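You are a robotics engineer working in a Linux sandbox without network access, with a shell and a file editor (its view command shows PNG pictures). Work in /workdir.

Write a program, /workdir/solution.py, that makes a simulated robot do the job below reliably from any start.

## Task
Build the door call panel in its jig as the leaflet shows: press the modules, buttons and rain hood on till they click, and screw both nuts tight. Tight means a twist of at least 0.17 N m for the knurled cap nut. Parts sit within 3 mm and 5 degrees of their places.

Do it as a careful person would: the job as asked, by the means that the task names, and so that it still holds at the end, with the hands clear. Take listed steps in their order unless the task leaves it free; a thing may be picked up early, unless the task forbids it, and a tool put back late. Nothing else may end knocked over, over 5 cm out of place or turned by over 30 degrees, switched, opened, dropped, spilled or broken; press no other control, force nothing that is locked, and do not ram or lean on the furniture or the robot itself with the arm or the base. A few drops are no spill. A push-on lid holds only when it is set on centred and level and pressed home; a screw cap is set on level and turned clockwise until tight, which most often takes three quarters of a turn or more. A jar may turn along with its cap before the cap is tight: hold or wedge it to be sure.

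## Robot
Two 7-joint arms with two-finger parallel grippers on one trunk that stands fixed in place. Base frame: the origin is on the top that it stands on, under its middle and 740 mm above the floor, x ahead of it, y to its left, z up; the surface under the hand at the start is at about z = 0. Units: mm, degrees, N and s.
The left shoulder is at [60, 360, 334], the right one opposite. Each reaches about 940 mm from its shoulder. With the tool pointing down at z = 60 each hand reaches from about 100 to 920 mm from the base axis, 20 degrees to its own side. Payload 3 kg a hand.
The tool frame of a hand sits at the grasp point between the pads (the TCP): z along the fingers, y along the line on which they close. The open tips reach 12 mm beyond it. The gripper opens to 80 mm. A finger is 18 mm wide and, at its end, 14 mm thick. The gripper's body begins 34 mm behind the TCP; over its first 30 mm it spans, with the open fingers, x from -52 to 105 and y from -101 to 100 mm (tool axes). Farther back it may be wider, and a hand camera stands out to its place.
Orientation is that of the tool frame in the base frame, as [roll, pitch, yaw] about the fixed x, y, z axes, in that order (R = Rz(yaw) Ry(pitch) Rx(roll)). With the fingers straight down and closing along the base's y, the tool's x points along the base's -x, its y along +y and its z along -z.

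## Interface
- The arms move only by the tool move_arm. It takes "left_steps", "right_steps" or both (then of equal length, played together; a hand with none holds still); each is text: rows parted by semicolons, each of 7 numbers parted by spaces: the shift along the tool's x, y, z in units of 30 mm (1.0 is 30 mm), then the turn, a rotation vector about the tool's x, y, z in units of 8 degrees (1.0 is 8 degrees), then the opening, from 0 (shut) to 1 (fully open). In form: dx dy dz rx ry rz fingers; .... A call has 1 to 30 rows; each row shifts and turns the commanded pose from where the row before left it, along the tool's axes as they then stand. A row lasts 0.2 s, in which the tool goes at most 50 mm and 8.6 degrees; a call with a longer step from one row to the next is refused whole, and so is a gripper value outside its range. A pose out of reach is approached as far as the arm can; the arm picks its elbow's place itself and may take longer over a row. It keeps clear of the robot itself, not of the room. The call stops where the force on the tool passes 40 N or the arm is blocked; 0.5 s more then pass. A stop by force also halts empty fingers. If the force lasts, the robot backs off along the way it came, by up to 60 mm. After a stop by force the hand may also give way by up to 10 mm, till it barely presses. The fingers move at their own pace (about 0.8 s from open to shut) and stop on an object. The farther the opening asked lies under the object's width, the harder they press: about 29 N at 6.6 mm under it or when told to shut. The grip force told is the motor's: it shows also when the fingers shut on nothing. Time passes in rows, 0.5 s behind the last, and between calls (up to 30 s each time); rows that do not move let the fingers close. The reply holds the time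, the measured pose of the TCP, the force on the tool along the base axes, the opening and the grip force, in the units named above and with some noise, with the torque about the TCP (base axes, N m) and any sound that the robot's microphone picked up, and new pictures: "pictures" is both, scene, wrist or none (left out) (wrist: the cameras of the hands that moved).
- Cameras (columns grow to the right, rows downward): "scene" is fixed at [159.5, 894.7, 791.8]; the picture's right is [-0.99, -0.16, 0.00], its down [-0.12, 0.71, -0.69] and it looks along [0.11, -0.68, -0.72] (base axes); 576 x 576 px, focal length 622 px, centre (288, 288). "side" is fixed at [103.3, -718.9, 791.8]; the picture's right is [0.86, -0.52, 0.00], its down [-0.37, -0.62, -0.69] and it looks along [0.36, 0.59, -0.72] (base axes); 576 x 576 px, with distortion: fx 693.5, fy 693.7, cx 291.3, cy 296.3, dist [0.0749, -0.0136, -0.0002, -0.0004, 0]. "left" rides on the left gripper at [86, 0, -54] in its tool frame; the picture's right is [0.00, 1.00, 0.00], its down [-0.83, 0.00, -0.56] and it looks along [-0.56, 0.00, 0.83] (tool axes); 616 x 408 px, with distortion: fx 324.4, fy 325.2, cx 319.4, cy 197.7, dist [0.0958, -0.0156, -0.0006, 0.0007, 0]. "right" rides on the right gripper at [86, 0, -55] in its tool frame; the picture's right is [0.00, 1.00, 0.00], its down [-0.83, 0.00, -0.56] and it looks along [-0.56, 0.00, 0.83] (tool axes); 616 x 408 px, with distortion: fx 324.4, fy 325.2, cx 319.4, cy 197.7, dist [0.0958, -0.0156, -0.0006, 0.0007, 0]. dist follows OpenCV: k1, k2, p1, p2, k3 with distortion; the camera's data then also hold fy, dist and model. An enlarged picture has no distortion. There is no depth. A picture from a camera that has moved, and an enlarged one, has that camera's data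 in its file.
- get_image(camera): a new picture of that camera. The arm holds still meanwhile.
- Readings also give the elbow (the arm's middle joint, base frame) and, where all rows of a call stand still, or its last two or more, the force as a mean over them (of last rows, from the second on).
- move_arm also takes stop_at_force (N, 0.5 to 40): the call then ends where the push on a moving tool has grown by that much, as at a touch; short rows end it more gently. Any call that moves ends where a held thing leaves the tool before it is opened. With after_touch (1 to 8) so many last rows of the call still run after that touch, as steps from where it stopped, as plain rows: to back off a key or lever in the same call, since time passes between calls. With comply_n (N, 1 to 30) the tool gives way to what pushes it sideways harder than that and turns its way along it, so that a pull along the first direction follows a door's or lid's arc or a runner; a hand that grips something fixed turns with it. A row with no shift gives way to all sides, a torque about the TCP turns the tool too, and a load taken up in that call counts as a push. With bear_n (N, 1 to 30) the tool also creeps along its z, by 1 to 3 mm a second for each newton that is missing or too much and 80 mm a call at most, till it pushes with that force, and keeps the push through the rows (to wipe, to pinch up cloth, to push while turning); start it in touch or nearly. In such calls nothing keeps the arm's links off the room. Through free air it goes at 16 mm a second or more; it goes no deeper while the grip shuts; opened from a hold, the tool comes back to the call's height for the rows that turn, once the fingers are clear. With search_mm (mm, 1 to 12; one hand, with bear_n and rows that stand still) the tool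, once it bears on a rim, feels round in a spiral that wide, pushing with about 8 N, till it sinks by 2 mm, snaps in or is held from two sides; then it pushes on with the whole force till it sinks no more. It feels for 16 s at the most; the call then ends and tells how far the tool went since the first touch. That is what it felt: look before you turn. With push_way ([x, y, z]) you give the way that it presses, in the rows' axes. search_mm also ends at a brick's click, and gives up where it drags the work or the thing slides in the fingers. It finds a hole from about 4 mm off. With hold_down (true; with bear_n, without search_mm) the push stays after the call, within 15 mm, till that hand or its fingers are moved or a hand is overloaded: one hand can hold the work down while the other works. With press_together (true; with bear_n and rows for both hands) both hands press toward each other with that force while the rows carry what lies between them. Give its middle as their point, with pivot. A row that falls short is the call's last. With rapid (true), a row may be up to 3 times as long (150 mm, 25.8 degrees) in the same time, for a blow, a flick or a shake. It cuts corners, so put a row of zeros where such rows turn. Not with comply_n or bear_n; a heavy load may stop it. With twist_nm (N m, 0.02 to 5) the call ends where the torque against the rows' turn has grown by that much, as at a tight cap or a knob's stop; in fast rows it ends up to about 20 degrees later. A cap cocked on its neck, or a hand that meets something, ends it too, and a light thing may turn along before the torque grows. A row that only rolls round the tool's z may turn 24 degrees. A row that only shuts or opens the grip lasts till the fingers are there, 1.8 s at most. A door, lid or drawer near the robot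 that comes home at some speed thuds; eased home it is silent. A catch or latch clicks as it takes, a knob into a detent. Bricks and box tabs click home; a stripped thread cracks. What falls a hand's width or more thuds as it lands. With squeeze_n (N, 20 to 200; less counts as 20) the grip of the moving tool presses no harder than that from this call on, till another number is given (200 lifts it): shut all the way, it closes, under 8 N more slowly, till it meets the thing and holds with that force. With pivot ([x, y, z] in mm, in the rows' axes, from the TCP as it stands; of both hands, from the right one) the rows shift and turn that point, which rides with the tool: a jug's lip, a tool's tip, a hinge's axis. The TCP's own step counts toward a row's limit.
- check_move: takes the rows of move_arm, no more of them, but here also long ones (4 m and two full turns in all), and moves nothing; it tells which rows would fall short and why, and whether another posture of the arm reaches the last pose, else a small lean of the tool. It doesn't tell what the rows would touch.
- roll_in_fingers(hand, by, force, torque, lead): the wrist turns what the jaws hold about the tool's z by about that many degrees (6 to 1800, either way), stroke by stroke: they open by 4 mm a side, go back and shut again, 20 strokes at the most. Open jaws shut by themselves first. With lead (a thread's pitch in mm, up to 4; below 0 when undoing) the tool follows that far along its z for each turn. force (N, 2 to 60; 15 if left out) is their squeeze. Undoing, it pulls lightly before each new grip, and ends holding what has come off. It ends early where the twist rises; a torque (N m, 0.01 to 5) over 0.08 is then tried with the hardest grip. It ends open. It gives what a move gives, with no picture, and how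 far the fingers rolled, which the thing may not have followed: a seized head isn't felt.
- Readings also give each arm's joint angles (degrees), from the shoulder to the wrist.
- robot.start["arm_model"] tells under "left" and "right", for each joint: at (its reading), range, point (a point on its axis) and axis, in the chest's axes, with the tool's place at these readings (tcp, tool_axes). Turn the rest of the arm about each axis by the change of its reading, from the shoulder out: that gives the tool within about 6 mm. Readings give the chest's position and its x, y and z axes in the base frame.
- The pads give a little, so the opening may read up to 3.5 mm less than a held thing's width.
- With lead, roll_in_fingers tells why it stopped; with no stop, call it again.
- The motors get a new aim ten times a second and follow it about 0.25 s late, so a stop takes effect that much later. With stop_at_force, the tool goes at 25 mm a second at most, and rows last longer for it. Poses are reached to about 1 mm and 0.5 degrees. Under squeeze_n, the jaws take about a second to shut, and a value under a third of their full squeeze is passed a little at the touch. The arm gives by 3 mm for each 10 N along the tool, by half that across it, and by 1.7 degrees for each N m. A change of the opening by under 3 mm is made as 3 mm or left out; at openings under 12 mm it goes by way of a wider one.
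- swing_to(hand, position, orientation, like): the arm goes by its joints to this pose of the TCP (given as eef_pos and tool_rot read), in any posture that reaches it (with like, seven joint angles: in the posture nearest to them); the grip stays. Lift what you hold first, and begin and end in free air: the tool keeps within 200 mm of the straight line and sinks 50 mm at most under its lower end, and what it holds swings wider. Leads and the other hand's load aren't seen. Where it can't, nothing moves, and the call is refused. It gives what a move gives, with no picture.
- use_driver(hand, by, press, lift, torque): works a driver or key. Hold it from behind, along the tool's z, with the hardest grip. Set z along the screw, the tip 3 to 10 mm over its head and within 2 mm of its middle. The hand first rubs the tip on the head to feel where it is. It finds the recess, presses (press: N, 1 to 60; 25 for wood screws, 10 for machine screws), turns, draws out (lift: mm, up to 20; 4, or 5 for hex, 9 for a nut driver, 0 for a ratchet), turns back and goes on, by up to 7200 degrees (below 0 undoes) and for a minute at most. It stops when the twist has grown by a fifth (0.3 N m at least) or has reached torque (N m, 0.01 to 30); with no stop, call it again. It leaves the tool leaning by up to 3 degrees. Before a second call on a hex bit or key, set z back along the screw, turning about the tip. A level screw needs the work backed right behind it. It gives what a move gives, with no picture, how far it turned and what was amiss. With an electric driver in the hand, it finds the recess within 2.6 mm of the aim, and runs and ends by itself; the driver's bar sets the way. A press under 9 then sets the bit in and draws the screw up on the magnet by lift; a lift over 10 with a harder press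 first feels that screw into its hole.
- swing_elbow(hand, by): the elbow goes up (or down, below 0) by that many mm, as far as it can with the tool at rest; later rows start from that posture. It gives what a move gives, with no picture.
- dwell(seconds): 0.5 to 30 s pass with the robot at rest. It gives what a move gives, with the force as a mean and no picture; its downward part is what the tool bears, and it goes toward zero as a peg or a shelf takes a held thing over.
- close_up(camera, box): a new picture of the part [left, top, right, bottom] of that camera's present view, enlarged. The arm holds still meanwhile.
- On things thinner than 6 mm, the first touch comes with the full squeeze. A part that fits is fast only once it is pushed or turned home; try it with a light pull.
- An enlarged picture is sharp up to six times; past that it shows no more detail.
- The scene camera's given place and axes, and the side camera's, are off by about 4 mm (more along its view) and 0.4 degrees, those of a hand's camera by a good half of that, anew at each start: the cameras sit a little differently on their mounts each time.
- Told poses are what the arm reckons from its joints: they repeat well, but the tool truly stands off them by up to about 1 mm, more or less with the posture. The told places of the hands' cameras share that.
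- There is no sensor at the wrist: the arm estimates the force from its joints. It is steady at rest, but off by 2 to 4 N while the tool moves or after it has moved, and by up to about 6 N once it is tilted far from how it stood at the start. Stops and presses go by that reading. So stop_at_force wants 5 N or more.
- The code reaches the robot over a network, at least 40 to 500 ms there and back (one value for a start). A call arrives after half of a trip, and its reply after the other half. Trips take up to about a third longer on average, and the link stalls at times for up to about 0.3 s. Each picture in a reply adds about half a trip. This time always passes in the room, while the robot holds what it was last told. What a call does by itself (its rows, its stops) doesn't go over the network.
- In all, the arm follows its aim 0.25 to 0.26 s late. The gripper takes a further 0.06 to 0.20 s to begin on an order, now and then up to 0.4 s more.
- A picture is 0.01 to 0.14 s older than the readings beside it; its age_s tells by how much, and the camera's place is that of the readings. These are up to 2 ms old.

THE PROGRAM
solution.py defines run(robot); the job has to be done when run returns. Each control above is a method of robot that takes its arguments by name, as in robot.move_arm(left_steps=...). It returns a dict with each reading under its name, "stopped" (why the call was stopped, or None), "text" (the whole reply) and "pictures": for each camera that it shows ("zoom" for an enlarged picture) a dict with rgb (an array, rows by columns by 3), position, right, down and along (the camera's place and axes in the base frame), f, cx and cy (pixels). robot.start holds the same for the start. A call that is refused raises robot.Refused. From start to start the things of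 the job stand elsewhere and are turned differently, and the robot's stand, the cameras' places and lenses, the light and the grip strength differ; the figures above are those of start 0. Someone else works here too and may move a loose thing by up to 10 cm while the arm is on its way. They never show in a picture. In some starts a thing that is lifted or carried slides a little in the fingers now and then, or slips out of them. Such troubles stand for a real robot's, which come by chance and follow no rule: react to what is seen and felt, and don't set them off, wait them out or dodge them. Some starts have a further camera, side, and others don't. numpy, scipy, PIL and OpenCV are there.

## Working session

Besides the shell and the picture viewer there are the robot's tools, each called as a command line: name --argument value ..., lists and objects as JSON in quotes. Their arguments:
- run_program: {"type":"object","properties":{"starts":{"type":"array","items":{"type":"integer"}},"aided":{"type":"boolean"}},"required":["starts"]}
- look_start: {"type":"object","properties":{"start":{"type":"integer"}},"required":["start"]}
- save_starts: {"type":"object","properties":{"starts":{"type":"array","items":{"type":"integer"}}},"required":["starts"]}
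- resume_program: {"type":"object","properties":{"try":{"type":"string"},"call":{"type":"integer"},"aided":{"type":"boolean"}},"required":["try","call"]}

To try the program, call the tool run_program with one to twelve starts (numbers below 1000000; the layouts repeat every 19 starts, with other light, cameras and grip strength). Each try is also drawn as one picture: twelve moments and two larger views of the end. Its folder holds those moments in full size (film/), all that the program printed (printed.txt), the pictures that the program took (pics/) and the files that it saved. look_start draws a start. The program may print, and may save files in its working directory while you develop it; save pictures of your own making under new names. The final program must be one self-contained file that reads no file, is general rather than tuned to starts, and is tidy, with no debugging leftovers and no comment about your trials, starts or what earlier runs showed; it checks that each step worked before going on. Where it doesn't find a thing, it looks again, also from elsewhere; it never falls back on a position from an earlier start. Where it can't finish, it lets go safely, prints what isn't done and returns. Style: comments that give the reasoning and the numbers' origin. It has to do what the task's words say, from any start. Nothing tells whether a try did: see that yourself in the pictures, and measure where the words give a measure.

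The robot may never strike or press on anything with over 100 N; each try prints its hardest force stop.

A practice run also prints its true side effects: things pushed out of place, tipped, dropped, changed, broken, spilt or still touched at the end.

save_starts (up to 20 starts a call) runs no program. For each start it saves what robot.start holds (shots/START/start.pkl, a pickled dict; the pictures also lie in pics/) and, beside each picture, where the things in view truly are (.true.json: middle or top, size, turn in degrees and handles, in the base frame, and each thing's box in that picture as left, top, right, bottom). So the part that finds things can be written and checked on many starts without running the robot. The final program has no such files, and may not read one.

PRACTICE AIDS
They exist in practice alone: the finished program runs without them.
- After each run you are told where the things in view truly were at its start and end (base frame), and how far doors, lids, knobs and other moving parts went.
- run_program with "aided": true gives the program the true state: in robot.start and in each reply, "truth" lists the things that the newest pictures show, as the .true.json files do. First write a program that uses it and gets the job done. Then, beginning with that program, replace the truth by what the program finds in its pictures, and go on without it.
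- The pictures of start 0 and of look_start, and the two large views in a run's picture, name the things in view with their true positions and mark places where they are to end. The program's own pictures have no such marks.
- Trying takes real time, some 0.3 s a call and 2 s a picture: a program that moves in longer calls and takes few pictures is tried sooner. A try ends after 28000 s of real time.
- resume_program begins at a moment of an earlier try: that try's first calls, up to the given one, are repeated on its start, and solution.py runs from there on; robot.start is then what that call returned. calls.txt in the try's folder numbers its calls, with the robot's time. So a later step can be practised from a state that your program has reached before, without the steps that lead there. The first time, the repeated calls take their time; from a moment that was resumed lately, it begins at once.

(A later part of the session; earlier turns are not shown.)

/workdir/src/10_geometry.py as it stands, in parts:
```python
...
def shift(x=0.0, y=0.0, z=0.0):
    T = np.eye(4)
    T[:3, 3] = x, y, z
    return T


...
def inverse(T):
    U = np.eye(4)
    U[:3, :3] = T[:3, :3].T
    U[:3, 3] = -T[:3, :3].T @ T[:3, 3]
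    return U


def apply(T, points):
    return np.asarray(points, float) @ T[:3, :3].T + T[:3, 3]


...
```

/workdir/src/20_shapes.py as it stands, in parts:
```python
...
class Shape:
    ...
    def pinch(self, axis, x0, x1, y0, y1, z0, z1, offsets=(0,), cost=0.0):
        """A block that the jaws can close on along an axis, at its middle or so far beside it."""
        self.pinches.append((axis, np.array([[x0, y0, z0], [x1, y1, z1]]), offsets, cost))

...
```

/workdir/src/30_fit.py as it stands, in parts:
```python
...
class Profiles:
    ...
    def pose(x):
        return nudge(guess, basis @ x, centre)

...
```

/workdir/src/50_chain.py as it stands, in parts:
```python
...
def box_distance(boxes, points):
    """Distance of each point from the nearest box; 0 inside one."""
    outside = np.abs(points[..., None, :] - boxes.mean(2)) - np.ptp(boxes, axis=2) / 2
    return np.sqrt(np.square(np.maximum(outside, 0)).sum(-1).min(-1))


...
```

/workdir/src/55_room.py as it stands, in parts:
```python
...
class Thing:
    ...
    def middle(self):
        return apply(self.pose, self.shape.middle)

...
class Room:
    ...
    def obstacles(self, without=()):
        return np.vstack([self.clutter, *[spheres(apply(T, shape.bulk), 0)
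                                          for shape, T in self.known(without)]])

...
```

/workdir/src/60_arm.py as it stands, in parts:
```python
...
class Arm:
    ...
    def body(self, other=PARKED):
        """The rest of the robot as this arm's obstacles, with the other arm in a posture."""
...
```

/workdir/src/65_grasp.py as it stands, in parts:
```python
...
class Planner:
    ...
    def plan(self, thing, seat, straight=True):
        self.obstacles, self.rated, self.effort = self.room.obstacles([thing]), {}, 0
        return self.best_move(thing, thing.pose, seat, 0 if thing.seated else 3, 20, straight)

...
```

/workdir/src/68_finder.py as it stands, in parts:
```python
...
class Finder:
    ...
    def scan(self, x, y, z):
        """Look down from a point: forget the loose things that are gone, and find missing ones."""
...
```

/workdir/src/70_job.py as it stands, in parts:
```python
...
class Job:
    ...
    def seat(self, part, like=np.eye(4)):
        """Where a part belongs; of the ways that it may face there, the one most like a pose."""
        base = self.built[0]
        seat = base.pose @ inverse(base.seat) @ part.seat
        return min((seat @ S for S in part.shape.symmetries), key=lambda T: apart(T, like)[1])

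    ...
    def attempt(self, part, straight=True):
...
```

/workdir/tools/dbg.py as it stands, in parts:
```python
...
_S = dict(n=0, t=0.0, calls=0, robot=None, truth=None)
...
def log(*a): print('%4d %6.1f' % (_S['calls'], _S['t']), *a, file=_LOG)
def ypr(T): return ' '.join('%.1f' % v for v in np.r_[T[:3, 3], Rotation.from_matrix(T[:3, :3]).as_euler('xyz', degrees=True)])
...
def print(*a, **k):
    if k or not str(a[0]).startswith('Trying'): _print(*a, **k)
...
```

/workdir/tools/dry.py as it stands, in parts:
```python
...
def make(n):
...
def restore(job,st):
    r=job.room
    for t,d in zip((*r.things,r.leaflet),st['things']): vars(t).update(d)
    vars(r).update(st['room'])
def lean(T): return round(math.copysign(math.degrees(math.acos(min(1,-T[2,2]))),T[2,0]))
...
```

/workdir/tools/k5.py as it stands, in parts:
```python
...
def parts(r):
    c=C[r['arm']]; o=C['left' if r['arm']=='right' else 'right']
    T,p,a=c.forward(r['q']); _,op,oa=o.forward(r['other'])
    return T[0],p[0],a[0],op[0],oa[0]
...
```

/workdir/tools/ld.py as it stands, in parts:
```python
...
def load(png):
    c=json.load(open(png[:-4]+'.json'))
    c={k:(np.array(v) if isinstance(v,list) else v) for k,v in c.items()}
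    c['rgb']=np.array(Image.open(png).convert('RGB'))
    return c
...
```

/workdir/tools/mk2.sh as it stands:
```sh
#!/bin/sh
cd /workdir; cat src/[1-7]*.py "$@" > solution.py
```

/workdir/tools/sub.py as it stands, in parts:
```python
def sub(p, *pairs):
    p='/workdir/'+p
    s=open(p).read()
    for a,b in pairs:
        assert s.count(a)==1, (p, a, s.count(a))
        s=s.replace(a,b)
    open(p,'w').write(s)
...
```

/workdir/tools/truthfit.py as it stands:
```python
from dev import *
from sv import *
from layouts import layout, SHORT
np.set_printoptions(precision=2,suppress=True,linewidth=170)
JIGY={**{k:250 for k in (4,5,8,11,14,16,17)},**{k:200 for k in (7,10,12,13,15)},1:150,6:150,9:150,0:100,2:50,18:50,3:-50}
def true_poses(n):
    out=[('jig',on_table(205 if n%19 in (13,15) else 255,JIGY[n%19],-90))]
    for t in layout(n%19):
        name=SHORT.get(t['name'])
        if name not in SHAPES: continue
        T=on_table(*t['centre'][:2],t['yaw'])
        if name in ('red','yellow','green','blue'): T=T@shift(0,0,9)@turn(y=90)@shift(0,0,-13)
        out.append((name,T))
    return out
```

run_program --starts '[4205,4203,4207,4208,4209,4210]' --aided true

```text
start 4205: the program ran to its end; ended at 494 s after 296 calls; force stops 1, the hardest at 62 N; side effects: none; picture: runs/061_start4205/film.png
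truly, at the start (base frame, mm): panel backplate middle [344.0, 181.0, 21.0], turned -88.0 degrees; long bus board middle [357.0, 591.0, 9.0], turned 127.0 degrees; panel fascia middle [439.0, 266.0, 10.0], turned 87.0 degrees; camera module middle [300.0, -125.0, 13.0], turned 167.0 degrees; speaker module middle [400.0, -5.0, 13.0], turned -120.0 degrees; red flat button middle [246.0, -73.0, 9.0], turned 115.0 degrees; yellow flat button middle [304.0, -58.0, 9.0], turned -18.0 degrees; green flat button middle [368.0, -145.0, 9.0], turned 98.0 degrees; blue flat button middle [493.0, -303.0, 9.0], turned 34.0 degrees; reader module middle [187.0, -62.0, 13.0], turned 76.0 degrees; knurled cap nut middle [374.0, -213.0, 7.0], turned -174.0 degrees; knurled cap nut middle [454.0, 47.0, 7.0], turned 1.0 degrees; rain hood middle [450.0, -201.0, 17.0], turned 116.0 degrees; leaflet middle [655.0, 157.0, 133.0], turned -83.0 degrees; sealed screw tub middle [696.0, -350.0, 32.0], turned -86.0 degrees; wire reel middle [686.0, -460.0, 24.0], turned -83.0 degrees
truly, at the end (base frame, mm): panel backplate middle [344.0, 181.0, 21.0], turned -88.0 degrees; long bus board middle [357.0, 591.0, 9.0], turned 127.0 degrees; panel fascia middle [610.0, -221.0, 10.0], turned 90.0 degrees; camera module middle [300.0, -125.0, 13.0], turned 167.0 degrees; speaker module middle [400.0, -5.0, 13.0], turned -120.0 degrees; red flat button middle [246.0, -73.0, 9.0], turned 115.0 degrees; yellow flat button middle [304.0, -58.0, 9.0], turned -18.0 degrees; green flat button middle [368.0, -145.0, 9.0], turned 98.0 degrees; blue flat button middle [493.0, -303.0, 9.0], turned 34.0 degrees; reader module middle [187.0, -62.0, 13.0], turned 76.0 degrees; knurled cap nut middle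 [374.0, -213.0, 7.0], turned -174.0 degrees; knurled cap nut middle [454.0, 47.0, 7.0], turned 1.0 degrees; rain hood middle [450.0, -201.0, 17.0], turned 116.0 degrees
Not done: backplate, board, camera, speaker, red, yellow, green, blue, reader, fascia, nut, nut, hood.

start 4203: the program ran to its end; ended at 634 s after 360 calls; force stops 0; side effects: none; picture: runs/061_start4203/film.png
truly, at the start (base frame, mm): panel backplate middle [356.0, 270.0, 21.0], turned -88.0 degrees; long bus board middle [169.0, 540.0, 9.0], turned -116.0 degrees; panel fascia middle [435.0, 274.0, 10.0], turned -88.0 degrees; camera module middle [513.0, -26.0, 13.0], turned 7.0 degrees; speaker module middle [205.0, -93.0, 13.0], turned -92.0 degrees; red flat button middle [155.0, 136.0, 9.0], turned -134.0 degrees; yellow flat button middle [440.0, -92.0, 9.0], turned 38.0 degrees; green flat button middle [517.0, 101.0, 9.0], turned 161.0 degrees; blue flat button middle [142.0, 36.0, 9.0], turned 104.0 degrees; reader module middle [407.0, 65.0, 13.0], turned -173.0 degrees; knurled cap nut middle [38.0, -77.0, 7.0], turned 84.0 degrees; knurled cap nut middle [373.0, 7.0, 7.0], turned 46.0 degrees; rain hood middle [415.0, -176.0, 17.0], turned 96.0 degrees; leaflet middle [643.0, 364.0, 133.0], turned -97.0 degrees; sealed screw tub middle [696.0, -250.0, 32.0], turned -86.0 degrees; wire reel middle [686.0, -360.0, 24.0], turned -83.0 degrees
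truly, at the end (base frame, mm): panel backplate middle [356.0, 270.0, 21.0], turned -88.0 degrees; long bus board middle [169.0, 540.0, 9.0], turned -116.0 degrees; panel fascia middle [449.0, 559.0, 142.0], turned -150.0 degrees; camera module middle [513.0, -26.0, 13.0], turned 7.0 degrees; speaker module middle [205.0, -93.0, 13.0], turned -92.0 degrees; red flat button middle [155.0, 136.0, 9.0], turned -134.0 degrees; yellow flat button middle [440.0, -92.0, 9.0], turned 38.0 degrees; green flat button middle [517.0, 101.0, 9.0], turned 161.0 degrees; blue flat button middle [142.0, 36.0, 9.0], turned 104.0 degrees; reader module middle [407.0, 65.0, 13.0], turned -173.0 degrees; knurled cap nut middle [38.0, -77.0, 7.0], turned 84.0 degrees; knurled cap nut middle [373.0, 7.0, 7.0], turned 46.0 degrees; rain hood middle [415.0, -176.0, 17.0], turned 96.0 degrees
Giving up: the fascia is not found.
Not done: backplate, board, camera, speaker, red, yellow, green, blue, reader, fascia, nut, nut, hood.

start 4207: the program ran to its end; ended at 1234 s after 713 calls; force stops 0; side effects: none; picture: runs/061_start4207/film.png
truly, at the start (base frame, mm): panel backplate middle [353.0, 301.0, 21.0], turned -96.0 degrees; long bus board middle [245.0, 691.0, 9.0], turned -9.0 degrees; panel fascia middle [447.0, 261.0, 10.0], turned -93.0 degrees; camera module middle [386.0, -52.0, 13.0], turned 78.0 degrees; speaker module middle [532.0, 88.0, 13.0], turned -166.0 degrees; red flat button middle [305.0, -99.0, 9.0], turned 58.0 degrees; yellow flat button middle [108.0, -218.0, 9.0], turned 135.0 degrees; green flat button middle [294.0, -31.0, 9.0], turned -50.0 degrees; blue flat button middle [132.0, 108.0, 9.0], turned 66.0 degrees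; reader module middle [395.0, 7.0, 13.0], turned 73.0 degrees; knurled cap nut middle [199.0, 131.0, 7.0], turned -62.0 degrees; knurled cap nut middle [645.0, 70.0, 7.0], turned 42.0 degrees; rain hood middle [367.0, -230.0, 17.0], turned -63.0 degrees; sealed screw tub middle [696.0, -250.0, 32.0], turned -86.0 degrees; wire reel middle [686.0, -360.0, 24.0], turned -83.0 degrees; leaflet middle [641.0, 348.0, 133.0], turned -79.0 degrees
truly, at the end (base frame, mm): panel backplate middle [353.0, 301.0, 21.0], turned -96.0 degrees; long bus board middle [245.0, 691.0, 9.0], turned -9.0 degrees; panel fascia middle [532.0, -138.0, 10.0], turned -151.0 degrees; camera module middle [386.0, -52.0, 13.0], turned 78.0 degrees; speaker module middle [532.0, 88.0, 13.0], turned -166.0 degrees; red flat button middle [305.0, -99.0, 9.0], turned 58.0 degrees; yellow flat button middle [108.0, -218.0, 9.0], turned 135.0 degrees; green flat button middle [294.0, -31.0, 9.0], turned -50.0 degrees; blue flat button middle [132.0, 108.0, 9.0], turned 66.0 degrees; reader module middle [395.0, 7.0, 13.0], turned 73.0 degrees; knurled cap nut middle [199.0, 131.0, 7.0], turned -62.0 degrees; knurled cap nut middle [645.0, 70.0, 7.0], turned 42.0 degrees; rain hood middle [367.0, -230.0, 17.0], turned -63.0 degrees
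Not done: backplate, board, camera, speaker, red, yellow, green, blue, reader, fascia, nut, nut, hood.

start 4208: the program ran to its end; ended at 418 s after 257 calls; force stops 0; side effects: none; picture: runs/061_start4208/film.png
truly, at the start (base frame, mm): panel backplate middle [346.0, 123.0, 21.0], turned -93.0 degrees; long bus board middle [365.0, 414.0, 9.0], turned 4.0 degrees; panel fascia middle [436.0, 92.0, 10.0], turned -95.0 degrees; camera module middle [188.0, -112.0, 13.0], turned -124.0 degrees; speaker module middle [282.0, -123.0, 13.0], turned 99.0 degrees; red flat button middle [163.0, 120.0, 9.0], turned 141.0 degrees; yellow flat button middle [334.0, -329.0, 9.0], turned 43.0 degrees; green flat button middle [186.0, 11.0, 9.0], turned -43.0 degrees; blue flat button middle [212.0, -242.0, 9.0], turned -92.0 degrees; reader module middle [329.0, -185.0, 13.0], turned -169.0 degrees; knurled cap nut middle [432.0, -126.0, 7.0], turned 157.0 degrees; knurled cap nut middle [47.0, -91.0, 7.0], turned 42.0 degrees; rain hood middle [423.0, -245.0, 17.0], turned 84.0 degrees; leaflet middle [612.0, 172.0, 133.0], turned -88.0 degrees; sealed screw tub middle [696.0, -350.0, 32.0], turned -86.0 degrees; wire reel middle [686.0, -460.0, 24.0], turned -83.0 degrees
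truly, at the end (base frame, mm): panel backplate middle [346.0, 123.0, 21.0], turned -93.0 degrees; long bus board middle [365.0, 414.0, 9.0], turned 4.0 degrees; panel fascia middle [550.0, -239.0, 10.0], turned -90.0 degrees; camera module middle [188.0, -112.0, 13.0], turned -124.0 degrees; speaker module middle [282.0, -123.0, 13.0], turned 99.0 degrees; red flat button middle [163.0, 120.0, 9.0], turned 141.0 degrees; yellow flat button middle [334.0, -329.0, 9.0], turned 43.0 degrees; green flat button middle [186.0, 11.0, 9.0], turned -43.0 degrees; blue flat button middle [212.0, -242.0, 9.0], turned -92.0 degrees; reader module middle [329.0, -185.0, 13.0], turned -169.0 degrees; knurled cap nut middle [432.0, -126.0, 7.0], turned 157.0 degrees; knurled cap nut middle [47.0, -91.0, 7.0], turned 42.0 degrees; rain hood middle [423.0, -245.0, 17.0], turned 84.0 degrees
Not done: backplate, board, camera, speaker, red, yellow, green, blue, reader, fascia, nut, nut, hood.

start 4209: the program ran to its end; ended at 424 s after 272 calls; force stops 0; side effects: none; picture: runs/061_start4209/film.png
truly, at the start (base frame, mm): panel backplate middle [347.0, 82.0, 21.0], turned -91.0 degrees; long bus board middle [381.0, 500.0, 9.0], turned 167.0 degrees; panel fascia middle [439.0, 215.0, 10.0], turned -92.0 degrees; camera module middle [180.0, -19.0, 13.0], turned -163.0 degrees; speaker module middle [295.0, -219.0, 13.0], turned 133.0 degrees; red flat button middle [377.0, -146.0, 9.0], turned -147.0 degrees; yellow flat button middle [453.0, 0.0, 9.0], turned 53.0 degrees; green flat button middle [135.0, 114.0, 9.0], turned -15.0 degrees; blue flat button middle [195.0, 87.0, 9.0], turned -68.0 degrees; reader module middle [175.0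, -158.0, 13.0], turned -56.0 degrees; knurled cap nut middle [301.0, -126.0, 7.0], turned 133.0 degrees; knurled cap nut middle [198.0, -92.0, 7.0], turned 163.0 degrees; rain hood middle [494.0, -193.0, 17.0], turned 51.0 degrees; leaflet middle [656.0, 160.0, 133.0], turned -84.0 degrees; sealed screw tub middle [696.0, -300.0, 32.0], turned -86.0 degrees; wire reel middle [686.0, -410.0, 24.0], turned -83.0 degrees
truly, at the end (base frame, mm): panel backplate middle [347.0, 82.0, 21.0], turned -91.0 degrees; long bus board middle [381.0, 500.0, 9.0], turned 167.0 degrees; panel fascia middle [495.0, 295.0, 10.0], turned -92.0 degrees; camera module middle [180.0, -19.0, 13.0], turned -163.0 degrees; speaker module middle [295.0, -219.0, 13.0], turned 133.0 degrees; red flat button middle [377.0, -146.0, 9.0], turned -147.0 degrees; yellow flat button middle [453.0, 0.0, 9.0], turned 53.0 degrees; green flat button middle [135.0, 114.0, 9.0], turned -15.0 degrees; blue flat button middle [195.0, 87.0, 9.0], turned -68.0 degrees; reader module middle [175.0, -158.0, 13.0], turned -56.0 degrees; knurled cap nut middle [301.0, -126.0, 7.0], turned 133.0 degrees; knurled cap nut middle [198.0, -92.0, 7.0], turned 163.0 degrees; rain hood middle [494.0, -193.0, 17.0], turned 51.0 degrees
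Not done: backplate, board, camera, speaker, red, yellow, green, blue, reader, fascia, nut, nut, hood.

start 4210: the program ran to its end; ended at 413 s after 235 calls; force stops 0; side effects: none; picture: runs/061_start4210/film.png
truly, at the start (base frame, mm): panel backplate middle [354.0, 289.0, 21.0], turned -81.0 degrees; long bus board middle [347.0, 644.0, 9.0], turned 122.0 degrees; panel fascia middle [458.0, 318.0, 10.0], turned -86.0 degrees; camera module middle [119.0, -60.0, 13.0], turned 154.0 degrees; speaker module middle [220.0, -208.0, 13.0], turned 130.0 degrees; red flat button middle [544.0, -138.0, 9.0], turned 0.0 degrees; yellow flat button middle [378.0, -25.0, 9.0], turned 23.0 degrees; green flat button middle [173.0, 6.0, 9.0], turned -91.0 degrees; blue flat button middle [383.0, 41.0, 9.0], turned -20.0 degrees; reader module middle [462.0, -12.0, 13.0], turned 5.0 degrees; knurled cap nut middle [316.0, 94.0, 7.0], turned 108.0 degrees; knurled cap nut middle [477.0, -212.0, 7.0], turned -102.0 degrees; rain hood middle [322.0, -179.0, 17.0], turned -154.0 degrees; sealed screw tub middle [696.0, -250.0, 32.0], turned -86.0 degrees; wire reel middle [686.0, -360.0, 24.0], turned -83.0 degrees; leaflet middle [645.0, 235.0, 133.0], turned -94.0 degrees
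truly, at the end (base frame, mm): panel backplate middle [354.0, 289.0, 21.0], turned -81.0 degrees; long bus board middle [347.0, 644.0, 9.0], turned 122.0 degrees; panel fascia middle [489.0, -280.0, 10.0], turned 0.0 degrees; camera module middle [119.0, -60.0, 13.0], turned 154.0 degrees; speaker module middle [220.0, -208.0, 13.0], turned 130.0 degrees; red flat button middle [544.0, -138.0, 9.0], turned 0.0 degrees; yellow flat button middle [378.0, -25.0, 9.0], turned 23.0 degrees; green flat button middle [173.0, 6.0, 9.0], turned -91.0 degrees; blue flat button middle [383.0, 41.0, 9.0], turned -20.0 degrees; reader module middle [462.0, -12.0, 13.0], turned 5.0 degrees; knurled cap nut middle [316.0, 94.0, 7.0], turned 108.0 degrees; knurled cap nut middle [477.0, -212.0, 7.0], turned -102.0 degrees; rain hood middle [322.0, -179.0, 17.0], turned -154.0 degrees
Not done: backplate, board, camera, speaker, red, yellow, green, blue, reader, fascia, nut, nut, hood.
```

```bash
cd /workdir; cp solution_055_clean.py solution.py; grep -l "leant\|hardest press" runs/061*/log.txt; for d in runs/061*; do echo == $d; grep "HARNESS\|TROUBLE\|PLAN\|leant\|inspect" $d/log.txt | cut -c1-170; done
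```

```text
== runs/061_start4203
  59   87.3 HARNESS k 5
  59   87.3 HARNESS left cost 2.7 w 48 G -5.6 0.0 19.5 180.0 -30.0 0.0 -> 465.1 471.6 142.0 -60.0 90.0 0.0
  90  148.3 TROUBLE something lies in the way on the table
 104  171.7 HARNESS left cost 2.7 w 48 G -5.6 0.0 19.5 180.0 -30.0 0.0 -> 441.6 555.1 142.0 -30.0 90.0 0.0
 128  211.6 HARNESS no move
 128  211.6 HARNESS done 5
 145  233.8   inspect fascia 0.17 guess 449.9 564.5 0.3 -0.0 0.0 55.4 now 449.9 564.5 0.3 -0.0 0.0 55.4
 163  267.6   inspect fascia 0.18 guess 674.5 779.3 36.5 -71.4 5.3 -56.3 now 449.9 564.5 0.3 -0.0 0.0 55.4
 173  290.4   inspect fascia 0.19 guess 679.2 765.1 77.3 -120.9 -3.7 129.2 now 449.9 564.5 0.3 -0.0 0.0 55.4
 183  312.0   inspect fascia 0.23 guess 651.2 825.5 62.9 -22.2 -6.7 130.6 now 449.9 564.5 0.3 -0.0 0.0 55.4
 192  333.5   inspect fascia 0.19 guess 449.9 564.5 0.3 -0.0 0.0 55.4 now 449.9 564.5 0.3 -0.0 0.0 55.4
 261  448.9   inspect fascia 0.14 guess 517.4 485.3 0.3 0.0 0.1 146.0 now 517.4 485.3 0.3 0.0 0.1 146.0
 332  567.3   inspect fascia 0.30 guess 343.8 243.8 42.9 -88.1 -0.8 89.2
 342  588.7   inspect fascia 0.16 guess 5.4 405.3 44.5 22.0 -2.3 96.1
 352  611.6   inspect fascia 0.16 guess 56.2 403.4 44.0 -41.3 -0.3 82.9
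 352  611.6 TROUBLE the fascia is not found
== runs/061_start4205
  67   89.9 HARNESS k 5
  67   89.9 HARNESS left cost 2.2 w 48 G -5.6 0.0 19.5 180.0 -30.0 0.0 -> 505.1 431.6 142.0 -60.0 90.0 0.0
 100  150.8 HARNESS right cost 2.5 w 48 G -65.6 0.0 0.0 0.0 -30.0 180.0 -> 270.0 -240.0 19.5 180.0 0.0 150.0
 140  220.3 HARNESS done 5
 154  237.6   inspect fascia 0.34 guess 326.3 -270.9 0.8 0.0 0.1 149.9 now 326.3 -270.9 0.8 0.0 0.1 149.9
 167  264.1   inspect fascia 0.38 guess 232.5 -216.5 0.6 0.1 0.0 150.1 now 232.5 -216.5 0.6 0.1 0.0 150.1 [[269.0, -239.0, 19.0], 150.0, 176]
 187  300.5   inspect fascia 0.62 guess 271.6 -234.2 20.9 -173.2 -0.3 147.4 now 268.9 -237.4 20.3 -179.3 0.2 150.1 [[269.0, -239.0, 19.0], 150.0, 176]
 187  300.5 PLAN fascia cpu 65 left cost 8.0 w 48 lean -30/60 G -65.6 0.0 0.0 0.0 -30.0 180.0 -> 490.0 -69.8 142.0 -90.0 90.0 0.0
 232  390.4 PLAN fascia cpu 70 right cost 6.5 w 48 lean -60/30 G -5.6 0.0 19.5 180.0 -30.0 0.0 -> 610.0 -220.0 0.0 0.0 0.0 90.0
== runs/061_start4207
  64   88.3 HARNESS k 5
  64   88.3 HARNESS left cost 2.6 w 48 G -5.6 0.0 19.5 180.0 -30.0 0.0 -> 441.6 164.9 142.0 30.0 90.0 0.0
 102  157.3 HARNESS right cost 2.8 w 48 G -65.6 0.0 0.0 0.0 -30.0 180.0 -> 490.0 -80.0 19.5 -180.0 0.0 -150.0
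 139  226.8 HARNESS done 5
 156  246.3   inspect fascia 0.64 guess 487.0 -83.0 -0.9 0.0 0.1 28.9 now 493.0 -80.2 21.1 178.9 0.5 -151.2 [[492.0, -79.0, 10.0], -151.0, 180]
 156  246.3 PLAN fascia cpu 39 right cost 9.3 w 48 lean 30/-60 G -4.6 0.0 1.7 0.0 30.0 0.0 -> 498.4 -75.1 142.0 150.0 90.0 0.0
 178  296.3 PLAN fascia cpu 43 left cost 8.2 w 48 lean 60/-30 G -65.6 0.0 19.5 180.0 30.0 180.0 -> 550.0 -120.0 0.0 0.0 0.0 -120.0
 217  366.2 TROUBLE something lies in the way on the table
 231  387.8 PLAN fascia cpu 51 left cost 7.4 w 48 lean 60/-30 G -65.6 0.0 19.5 180.0 30.0 180.0 -> 550.0 -200.0 0.0 0.0 0.0 -120.0
 237  397.2 TROUBLE the fascia is not where it was
 302  493.8   inspect fascia 0.14 guess 527.2 23.3 38.4 80.8 -0.3 -109.6
 323  537.3   inspect fascia 0.14 guess 686.5 -305.3 76.6 -160.1 1.2 -121.5
 333  560.1   inspect fascia 0.16 guess 687.4 -267.8 29.5 29.5 -2.8 -109.4
 473  789.1   inspect fascia 0.10 guess 512.5 -226.4 -0.7 0.0 -0.0 -79.3 now 512.5 -226.4 -0.7 0.0 -0.0 -79.3
 504  847.3   inspect fascia 0.29 guess 346.3 328.2 39.6 90.8 -2.4 -97.6 now 512.5 -226.4 -0.7 0.0 -0.0 -79.3
 515  869.0   inspect fascia 0.16 guess 42.1 404.1 72.9 136.9 0.7 73.9 now 512.5 -226.4 -0.7 0.0 -0.0 -79.3
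 525  890.7   inspect fascia 0.14 guess 49.9 354.8 66.0 -69.6 -1.7 66.6 now 512.5 -226.4 -0.7 0.0 -0.0 -79.3
 546  934.3   inspect fascia 0.10 guess 512.5 -226.4 -0.7 0.0 -0.0 -79.3 now 512.5 -226.4 -0.7 0.0 -0.0 -79.3
 546  934.3 PLAN fascia cpu 152 left cost 2.9 w 48 lean 0/0 G -0.0 0.0 17.5 180.0 0.0 180.0 -> 510.0 -220.0 0.0 0.0 0.0 150.0
 570  987.4 TROUBLE the fascia is not where it was
 618 1054.9   inspect fascia 0.62 guess 537.4 -246.8 31.7 -100.8 -2.6 104.8 now 521.1 -260.5 25.0 88.9 0.1 105.5 [[529.0, -257.0, 24.0], 105.0, 90]
 618 1054.9 PLAN fascia cpu 169 right cost 9.5 w 20 lean 30/-60 G -12.9 22.3 9.7 90.0 0.0 30.0 -> 538.4 -255.1 142.0 150.0 90.0 0.0
 641 1103.9 PLAN fascia cpu 175 left cost 5.4 w 48 lean 60/-30 G -65.6 0.0 19.5 180.0 30.0 180.0 -> 530.0 -140.0 0.0 0.0 0.0 -150.0
== runs/061_start4208
  75  102.8 HARNESS k 5
  75  102.8 HARNESS right cost 2.5 w 48 G 54.4 0.0 19.5 180.0 -30.0 0.0 -> 525.1 -311.6 142.0 60.0 90.0 0.0
 103  148.1 HARNESS left cost 2.7 w 48 G -65.6 0.0 0.0 0.0 -30.0 180.0 -> 530.0 -320.0 19.5 180.0 0.0 -90.0
 125  183.6 TROUBLE the fascia is not where it was
 152  230.1   inspect fascia 0.72 guess 568.6 -439.5 -1.3 -0.0 -0.1 113.0 now 570.5 -442.8 19.8 179.7 0.2 112.9 [[571.0, -443.0, 10.0], 113.0, 180]
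 152  230.1 HARNESS right cost 0.6 w 48 G 40.0 0.0 2.0 0.0 0.0 180.0 -> 490.0 -380.0 19.5 180.0 0.0 30.0
 172  274.7 HARNESS done 5
 187  292.3   inspect fascia 0.61 guess 475.3 -387.6 -0.1 -0.0 -0.0 -150.1 now 489.9 -380.1 21.7 -179.0 -0.1 29.9 [[490.0, -380.0, 10.0], 30.0, 180]
 187  292.3 PLAN fascia cpu 51 right cost 8.6 w 48 lean -30/60 G -64.6 0.0 1.7 0.0 -30.0 180.0 -> 494.9 -371.6 142.0 120.0 90.0 0.0
 215  347.3 PLAN fascia cpu 56 right cost 5.1 w 48 lean -60/30 G -5.6 0.0 19.5 180.0 -30.0 0.0 -> 550.0 -240.0 0.0 0.0 0.0 -90.0
== runs/061_start4209
  89  117.5 HARNESS k 5
  89  117.5 HARNESS left cost 2.7 w 48 G -5.6 0.0 19.5 180.0 -30.0 0.0 -> 445.1 291.6 142.0 -60.0 90.0 0.0
  96  129.2 TROUBLE the fascia is not where it was
 116  148.7   inspect fascia 0.80 guess 492.5 295.1 -0.2 0.0 0.1 -92.9 now 492.3 295.1 -0.3 0.7 0.3 -92.9 [[492.0, 295.0, 10.0], -93.0, 0]
 116  148.7 HARNESS no move
 116  148.7 HARNESS no move
 116  148.7 HARNESS done 5
 128  172.6   inspect fascia 0.80 guess 490.7 266.1 0.2 -0.0 -0.1 87.0 now 492.2 295.2 0.1 0.7 0.1 -92.9 [[492.0, 295.0, 10.0], -93.0, 0]
 128  172.6 PLAN fascia cpu 46
 128  172.6 TROUBLE no way is found to move the fascia
 148  207.4   inspect fascia 0.79 guess 492.6 294.7 2.5 5.0 -0.9 -92.7 now 492.3 295.0 0.4 0.9 0.2 -92.9 [[492.0, 295.0, 10.0], -93.0, 0]
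 148  207.4 PLAN fascia cpu 60
 148  207.4 TROUBLE no way is found to move the fascia
 160  231.3   inspect fascia 0.58 guess 490.5 255.1 0.1 -0.0 -0.1 87.1 now 492.3 291.4 0.8 1.0 -0.6 -92.8 [[492.0, 295.0, 10.0], -93.0, 0]
 160  231.3 PLAN fascia cpu 72
 160  231.3 TROUBLE no way is found to move the fascia
 172  254.5   inspect fascia 0.56 guess 489.9 246.0 0.2 -0.0 -0.1 87.0 now 490.0 294.9 36.7 -173.5 0.0 -92.8 [[492.0, 295.0, 10.0], -93.0, 0]
 172  254.5 PLAN fascia cpu 84 left cost 10.9 w 48 lean 31/-60 G 55.4 0.0 1.7 0.0 30.0 0.0 -> 470.0 149.8 142.0 90.0 90.0 0.0
 184  281.5 TROUBLE the fingers did not close on the fascia as planned
 186  283.8 PLAN fascia cpu 86 left cost 9.4 w 48 lean 30/-60 G 68.6 0.0 -5.2 0.0 30.0 180.0 -> 478.4 144.9 142.0 30.0 -90.0 0.0
 199  300.2 TROUBLE the fingers did not close on the fascia as planned
 201  302.6 PLAN fascia cpu 87 right cost 9.5 w 48 lean -30/60 G 67.6 0.0 -3.5 0.0 -30.0 0.0 -> 465.1 148.4 142.0 120.0 -90.0 0.0
 226  345.5 TROUBLE the fingers did not close on the fascia as planned
 228  348.4 PLAN fascia cpu 89
 228  348.4 TROUBLE no way is found to move the fascia
 264  399.7   inspect fascia 0.81 guess 488.7 293.3 41.3 -161.9 -1.2 -93.9 now 494.7 295.0 0.2 0.5 0.3 -92.1 [[495.0, 295.0, 10.0], -92.0, 0]
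 264  399.7 PLAN fascia cpu 103
 264  399.7 TROUBLE no way is found to move the fascia
== runs/061_start4210
  59   86.0 HARNESS k 5
  59   86.0 HARNESS left cost 2.5 w 48 G -5.6 0.0 19.5 180.0 -30.0 0.0 -> 465.1 371.6 142.0 -60.0 90.0 0.0
  92  150.3 HARNESS right cost 2.4 w 48 G -5.6 0.0 0.0 0.0 30.0 0.0 -> 390.0 -280.0 19.5 180.0 0.0 180.0
 130  220.0 HARNESS done 5
 144  235.5   inspect fascia 0.69 guess 368.4 -279.9 -1.5 0.0 -0.1 179.8 now 389.7 -280.0 19.7 -180.0 0.2 179.8 [[390.0, -280.0, 10.0], 180.0, 180]
 144  235.5 PLAN fascia cpu 37 right cost 11.8 w 48 lean 30/-60 G -5.6 0.0 0.0 0.0 30.0 0.0 -> 570.0 -289.8 142.0 -90.0 90.0 0.0
 168  289.1 PLAN fascia cpu 42 left cost 6.9 w 48 lean -60/30 G -5.6 0.0 19.5 180.0 -30.0 0.0 -> 490.0 -280.0 0.0 0.0 0.0 0.0
```

```bash
cd /workdir; grep -n "STOP" runs/061_start4205/log.txt | cut -c1-220; sed -n 160,240p src/20_shapes.py; sed -n '60,80p' tools/dry.py; ls runs/061_start4209 | grep state; grep -n "def pinch" -A8 src/20_shapes.py
```

```text
            s.line(ends[0][1], ends[1][1])
        for b in (-1, 1):
            ends = [[(x * a, (24.8 + d) * b, z) for d, z in profile] for x in (80, 115.2)]
            s.solid('cream', ends[0] + ends[1])
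            s.line(ends[0][2], ends[0][3], ends[1][3], ends[1][2])
            s.line(ends[0][1], ends[1][1])
            s.loop(circle(160 * a, 32 * b, 4.4, 10.5, 8))
    s.loop(circle(84.5, 0, 3.8, 13.5, 12))
    return s.finish(2.0)


def backplate_shape():
    s = Shape()
    s.box('grey', -142, 142, -24, 24, 0, 4, edges='foot')
    for a in (-1, 1):
        s.box('grey' if a > 0 else 'orange', 121 * a, 142 * a, -24, 24, 4, 16, edges='top')
        profile = [(0, 4), (0, 14.8), (1.2, 16), (3, 16), (3, 4)]     # a wall, with its lead-in
        s.solid('grey', [(x, (21 + d) * a, z) for d, z in profile for x in (-121, 121)])
        s.solid('grey', [((118 + d) * a, y, z) for d, z in profile for y in (-21, 21)])
        s.box('grey', -118, 118, 17 * a, 21 * a, 4, 10, edges='')
        for y, z in ((24, 16), (17, 10), (17, 4)):
            s.line((-118, y * a, z), (118, y * a, z))
        s.peg('grey', STUD_X * a, 0, 3, 16, 43)
        s.loop(circle(STUD_X * a, 0, 2, 43, 8))
    s.loop(rectangle(-119.2, 119.2, -22.2, 22.2, 16))
    s.loop(rectangle(-118, 118, -21, 21, 14.8))
    s.loop(circle(84.5, 0, 6, 4))
    s.line((BLOCK_X - 3, 21, 15), (BLOCK_X - 3, 17.7, 15), (BLOCK_X + 3, 17.7, 15),
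           (BLOCK_X + 3, 21, 15))
    s.pinch('y', -142, 142, -24, 24, 0, 16, (0, -20, 20, -40, 40, -60, 60))
    s.pinch('z', -142, 142, -24, 24, 0, 16, (0, -40, 40))
    s.can_stand = True
    return s.finish(2.0)


def board_shape():
    s = Shape()
    s.box('pcb', -117.5, 117.5, -20.5, 20.5, 0, 1.6, edges='')
    for z in (0, 1.6):
        s.line((BLOCK_X + 4, 17, z), (BLOCK_X + 4, 20.5, z), (117.5, 20.5, z), (117.5, -20.5, z),
               (-117.5, -20.5, z), (-117.5, 20.5, z), (BLOCK_X - 4, 20.5, z), (BLOCK_X - 4, 17, z))
    s.box('orange', BLOCK_X - 6, BLOCK_X + 6, -14, 14, 1.6, 16.6, edges='top foot sides')
    for x, _, colour, length in MODULES.values():
        s.box(colour, x - 3.5, x + 3.5, -length / 2, length / 2, 1.6, 7.1, 1.5, 'top foot')
    s.pinch('y', BLOCK_X - 6, BLOCK_X + 6, -14, 14, 1.6, 16.6)
    s.pinch('x', BLOCK_X - 6, BLOCK_X + 6, -14, 14, 1.6, 16.6, cost=1.0)
    return s.finish(2.0)


def fascia_shape():
    """An open tray. Its underside's lines are set in by 0.25 mm, so as to show from below only."""
    s = Shape()
    bars = [-142]
    for x, length, _, _ in MODULES.values():
        x0, x1 = x - length / 2 - 0.75, x + length / 2 + 0.75
        s.loop(rectangle(x0, x1, -15.75, 15.75, 19.5))
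        s.loop(rectangle(x0 - 0.25, x1 + 0.25, -16, 16, 17))
        bars += [x0, x1]
    for x0, x1 in zip(bars[::2], bars[1::2] + [142]):
        s.box('steel', x0, x1, -15.75, 15.75, 17, 19.5, edges='')
    for a in (-1, 1):
        s.box('steel', -142, 142, 21.5 * a, 24 * a, 0, 17, edges='')
        s.box('steel', 139.5 * a, 142 * a, -21.5, 21.5, 0, 17, edges='')
        s.box('steel', -142, 142, 15.75 * a, 24 * a, 17, 19.5, edges='')
        s.loop(rectangle(118 * a, 142 * a, -24, 24, 19.5))
        for y in (-24, 24):
            s.line((142 * a, y, 0), (142 * a, y, 19.5))
        s.line((-118, 24 * a, 19.5), (118, 24 * a, 19.5))
        s.line((-142, 24 * a, 17), (142, 24 * a, 17))
        s.loop(circle(STUD_X * a, 0, 3.6, 19.5, 16))
        s.loop(circle(STUD_X * a, 0, 3.6, 17, 16))
    for inset in (0.25, 2.25):
        s.loop(rectangle(inset - 142, 142 - inset, inset - 24, 24 - inset, 0))
    s.pinch('y', -142, 142, -24, 24, 0, 19.5, (0, -20, 20, -40, 40, -60, 60))
    s.pinch('z', -142, 142, -24, 24, 0, 19.5, (0, -40, 40))
    s.can_stand = True
    return s.finish(2.0)


def module_shape(name):
    _, length, colour, _ = MODULES[name]
    if '_' in sys.argv[1]:
        n=int(sys.argv[1].split('start')[1]); r,job=make(n); restore(job,pickle.load(open('/workdir/runs/%s/state_%04d.pkl'%(sys.argv[1],int(sys.argv[2])),'rb'))); play(n,r,job)
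    else:
        for n in map(int,sys.argv[1:]): play(n,*make(n))
state_0128.pkl
state_0148.pkl
state_0160.pkl
state_0172.pkl
state_0186.pkl
state_0201.pkl
state_0228.pkl
state_0264.pkl
61:    def pinch(self, axis, x0, x1, y0, y1, z0, z1, offsets=(0,), cost=0.0):
62-        """A block that the jaws can close on along an axis, at its middle or so far beside it."""
63-        self.pinches.append((axis, np.array([[x0, y0, z0], [x1, y1, z1]]), offsets, cost))
64-
65-    def finish(self, spacing):
66-        """Sample the lines and the faces, and keep each solid as its planes for ray casting."""
67-        points, tangents, owners = [], [], []
68-        for i, (a, b) in enumerate(self.lines):
69-            n = max(1, round(norm(b - a) / spacing))
```

```bash
cd /workdir; grep -v "fit \|identify\|confirm" runs/061_start4205/log.txt | cut -c1-230 | tail -32; cd tools; cat > /tmp/t.py <<'EOF'
import sys; sys.argv=['x']
from dry import *
r,job=make(4209); restore(job,pickle.load(open('/workdir/runs/061_start4209/state_0128.pkl','rb')))
f=next(t for t in job.parts if t.kind=='fascia')
print(fmt(f.pose), fmt(job.room.leaflet.pose))
for t in job.parts[:9]: t.pose=job.seat(t); t.fitted=t.seated=True
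p0=f.pose
for dx in (0,-10,-20,-30,-40):
    f.pose=shift(dx)@p0
    m=job.planner.plan(f,job.seat(f))
    print(dx, m.cost, m.arm and m.arm.name, m.width, m.arm and (lean(f.pose@m.grasp), fmt(m.grasp)), m.result is None)
EOF
python3 - < /tmp/t.py
```

```text
  67   89.9 HARNESS k 5
  67   89.9 HARNESS left cost 2.2 w 48 G -5.6 0.0 19.5 180.0 -30.0 0.0 -> 505.1 431.6 142.0 -60.0 90.0 0.0
  86  127.8     grip l z 20.2 F [2.5, -2.8, 2.8] M [0.23, 0.29, 0.17] o 47.8 28.6 
  98  146.8   lower -1.03
 100  150.8 HARNESS right cost 2.5 w 48 G -65.6 0.0 0.0 0.0 -30.0 180.0 -> 270.0 -240.0 19.5 180.0 0.0 150.0
 126  197.2     grip r z 207.3 F [-1.5, 0.8, 1.3] M [-0.32, -0.1, -0.17] o 47.8 28.5 
 138  216.7   lower -4.17
 140  220.3 HARNESS done 5
 154  237.6   inspect fascia 0.34 guess 326.3 -270.9 0.8 0.0 0.1 149.9 now 326.3 -270.9 0.8 0.0 0.1 149.9
 167  264.1   inspect fascia 0.38 guess 232.5 -216.5 0.6 0.1 0.0 150.1 now 232.5 -216.5 0.6 0.1 0.0 150.1 [[269.0, -239.0, 19.0], 150.0, 176]
 187  300.5   inspect fascia 0.62 guess 271.6 -234.2 20.9 -173.2 -0.3 147.4 now 268.9 -237.4 20.3 -179.3 0.2 150.1 [[269.0, -239.0, 19.0], 150.0, 176]
 187  300.5 PLAN fascia cpu 65 left cost 8.0 w 48 lean -30/60 G -65.6 0.0 0.0 0.0 -30.0 180.0 -> 490.0 -69.8 142.0 -90.0 90.0 0.0
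 216  363.4     grip l z 19.6 F [4.3, 0.7, 5.7] M [0.08, 0.33, 0.18] o 47.8 28.2 
 230  386.7   lower 0.06
 232  390.4 PLAN fascia cpu 70 right cost 6.5 w 48 lean -60/30 G -5.6 0.0 19.5 180.0 -30.0 0.0 -> 610.0 -220.0 0.0 0.0 0.0 90.0
 260  439.8     grip r z 147.7 F [-0.3, -1.1, 1.1] M [0.2, -0.06, 0.22] o 47.8 28.0 
 273  461.2   lower -0.12
 296  494.1 END cpu 72
[492.16, 295.19, 0.05, 0.61, -0.44, -92.87] [655.65, 160.16, 0.79, 0.28, 0.11, -83.79]
0 inf None None None True
-10 3.5998883917200564 right 48.0 (-15, '[64.68, 0.0, 27.23, -178.46, -0.0, 23.49]') True
-20 0.7869582430855997 right 48.0 (-1, '[60.0, 0.0, 17.5, 180.0, 0.0, 0.0]') True
-30 0.3644230318180131 right 48.0 (-1, '[-0.0, 0.0, 17.5, 180.0, 0.0, 0.0]') True
-40 0.3644230318180131 right 48.0 (-1, '[-0.0, 0.0, 17.5, 180.0, 0.0, 0.0]') True
```

```bash
cd /workdir; grep -h "is not where it was" runs/04[6-9]*/log.txt runs/054*/log.txt runs/055*/printed.txt | sed 's/.*the \([a-z]*\) is not.*/\1/' | sort | uniq -c; grep -n "^MODULES" -B3 -A10 src/20_shapes.py; cd tools; cat > moved.py <<'EOF'
"""How often a part that was shoved by up to 10 cm has no plan: moved.py KIND N.."""
import sys
from dry import *
kind=sys.argv[1]
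for n in map(int,sys.argv[2:]):
    rng=np.random.default_rng(n); r,job=make(n); i=next(i for i,t in enumerate(job.parts) if t.kind==kind); f=job.parts[i]
    for t in job.parts[:i]: t.pose=job.seat(t); t.fitted=t.seated=True
    p0=f.pose; out=[]; obst=job.room.obstacles([f]); obst=np.vstack([obst,job.arms[0].body()]); obst=obst[obst[:,2]<30]
    while len(out)<8:
        a,d=rng.uniform(0,2*np.pi),rng.uniform(40,100)
        T=shift(d*np.cos(a),d*np.sin(a))@p0
        if (box_distance(f.shape.bounds,apply(inverse(T),obst[:,:3]))-obst[:,3]).min()<4: continue
        f.pose=T; m=job.planner.plan(f,job.seat(f))
        out.append('NONE(%d,%d)'%tuple(T[:2,3]) if m.arm is None else '%.0f%s'%(m.cost,'' if m.result is None else '>w%d'%m.width))
    print(n,*out,flush=True)
EOF
time (seq 0 18 | xargs -P 2 -n 5 timeout 500 python3 moved.py fascia | sort -n)
```

```text
      1 backplate
      2 blue
      3 board
      4 camera
      3 hood
      2 nut
      1 reader
      1 red
      4 speaker
      3 yellow
132-
133-
134-# Per module: its place along the panel, its length, its colour, and the length of its header.
135:MODULES = {
136-    'camera': (-98.5, 30, 'black', 12),
137-    'speaker': (-60.5, 36, 'grey', 16),
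138-    'red': (-8.5, 18, 'red', 20),
139-    'yellow': (13.5, 18, 'yellow', 20),
140-    'green': (35.5, 18, 'green', 20),
141-    'blue': (57.5, 18, 'blue', 20),
142-    'reader': (92.5, 40, 'white', 22),
143-}
144-STUD_X = 129.5
145-BLOCK_X = -29.5
0 0 1 1 1 2 0 0 0
1 2 1 1 1 1 1 1 1
2 1 NONE(488,76) 0 NONE(487,158) 0 0 0 0
3 5 1 7>w48 0 0 0 0 0
4 NONE(479,267) 0 1 5 NONE(491,234) 1 3>w48 0
5 NONE(497,358) 4 4 4 4 4 4 4
6 1 1 1 1 NONE(489,281) 1 1 1
7 0 0 0 0 0 1 1 0
8 1 1 1 0 1 1 0 1
9 1 0 0 0 0 0 1 4
10 3 0 0 0 1 0 1 1
11 NONE(506,368) 0 NONE(501,338) 1 0 0 NONE(487,251) 0
12 0 2 0 0 0 0 0 4
13 NONE(453,144) 0 0 0 NONE(450,245) 0 0 0
14 1 0 0 0 0 0 0 0
15 0 0 0 0 1 4 0 0
16 0 NONE(491,293) 0 NONE(473,334) NONE(486,327) 0 0 NONE(496,244)
17 3>w48 1 4 1 0 4 3 1
18 0 0 NONE(528,77) 0 0 0 1 0
real	1m27.004s
user	2m50.097s
sys	0m0.377s
```

```bash
cd /workdir/tools; cat > /tmp/e.py <<'EOF'
from sub import *
sub('src/20_shapes.py',
("""    s.pinch('z', -142, 142, -24, 24, 0, 19.5, (0, -40, 40))
""",
"""    s.pinch('z', -142, 142, -24, 24, 0, 19.5, (0, -40, 40))
    # Beside the leaflet the hand has room only to take it through the windows, by its widest bar.
    s.pinch('x', bars[4], bars[5], -15.75, 15.75, 14, 19.5)
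"""))
EOF
python3 - < /tmp/e.py; time (seq 0 18 | xargs -P 2 -n 5 timeout 500 python3 moved.py fascia | sort -n)
cat > bar.py <<'EOF'


# ---- harness: move the fascia by its bar only ----
_holds = holds
def holds(thing):
    G = _holds(thing)
    if thing.kind != 'fascia' or not _S.get('bar'): return G
    return G._replace(costs=np.where(np.abs(G.widths - 23.5) < .1, G.costs, np.inf))
_to_seat = Planner.to_seat
def to_seat(self, *a):
    keep, _S['bar'], rated, self.rated = _S.get('bar'), 0, self.rated, {}
    m = _to_seat(self, *a); _S['bar'], self.rated = keep, rated
    return m
Planner.to_seat = to_seat
def build(self):
    t = next(p for p in self.parts if p.kind == 'fascia')
    _S['bar'] = 1
    for _ in range(3):
        self.attempt(t, straight=False)
    if t.pose is not None:
        log('HARNESS believed', ypr(t.pose)); self.finder.scan(*t.middle[:2], 450)
Job.build = build
EOF
cd ..; tools/mk2.sh tools/dbg.py tools/bar.py
```

```text
0 0 1 1 1 2 0 0 0
1 2 1 1 1 1 1 1 1
2 1 6>w23 0 6>w23 0 0 0 0
3 5 1 6>w23 0 0 0 0 0
4 6>w23 0 1 5 6>w23 1 3>w48 0
5 6>w23 4 4 4 4 4 4 4
6 1 1 1 1 6>w23 1 1 1
7 0 0 0 0 0 1 1 0
8 1 1 1 0 1 1 0 1
9 1 0 0 0 0 0 1 4
10 3 0 0 0 1 0 1 1
11 6>w23 0 6>w23 1 0 0 6>w23 0
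12 0 2 0 0 0 0 0 4
13 6>w23 0 0 0 6>w23 0 0 0
14 1 0 0 0 0 0 0 0
15 0 0 0 0 1 4 0 0
16 0 6>w23 0 6>w23 6>w23 0 0 6>w23
17 3>w48 1 4 1 0 4 3 1
18 0 0 6>w23 0 0 0 1 0
real	2m1.954s
user	3m58.433s
sys	0m0.335s
```

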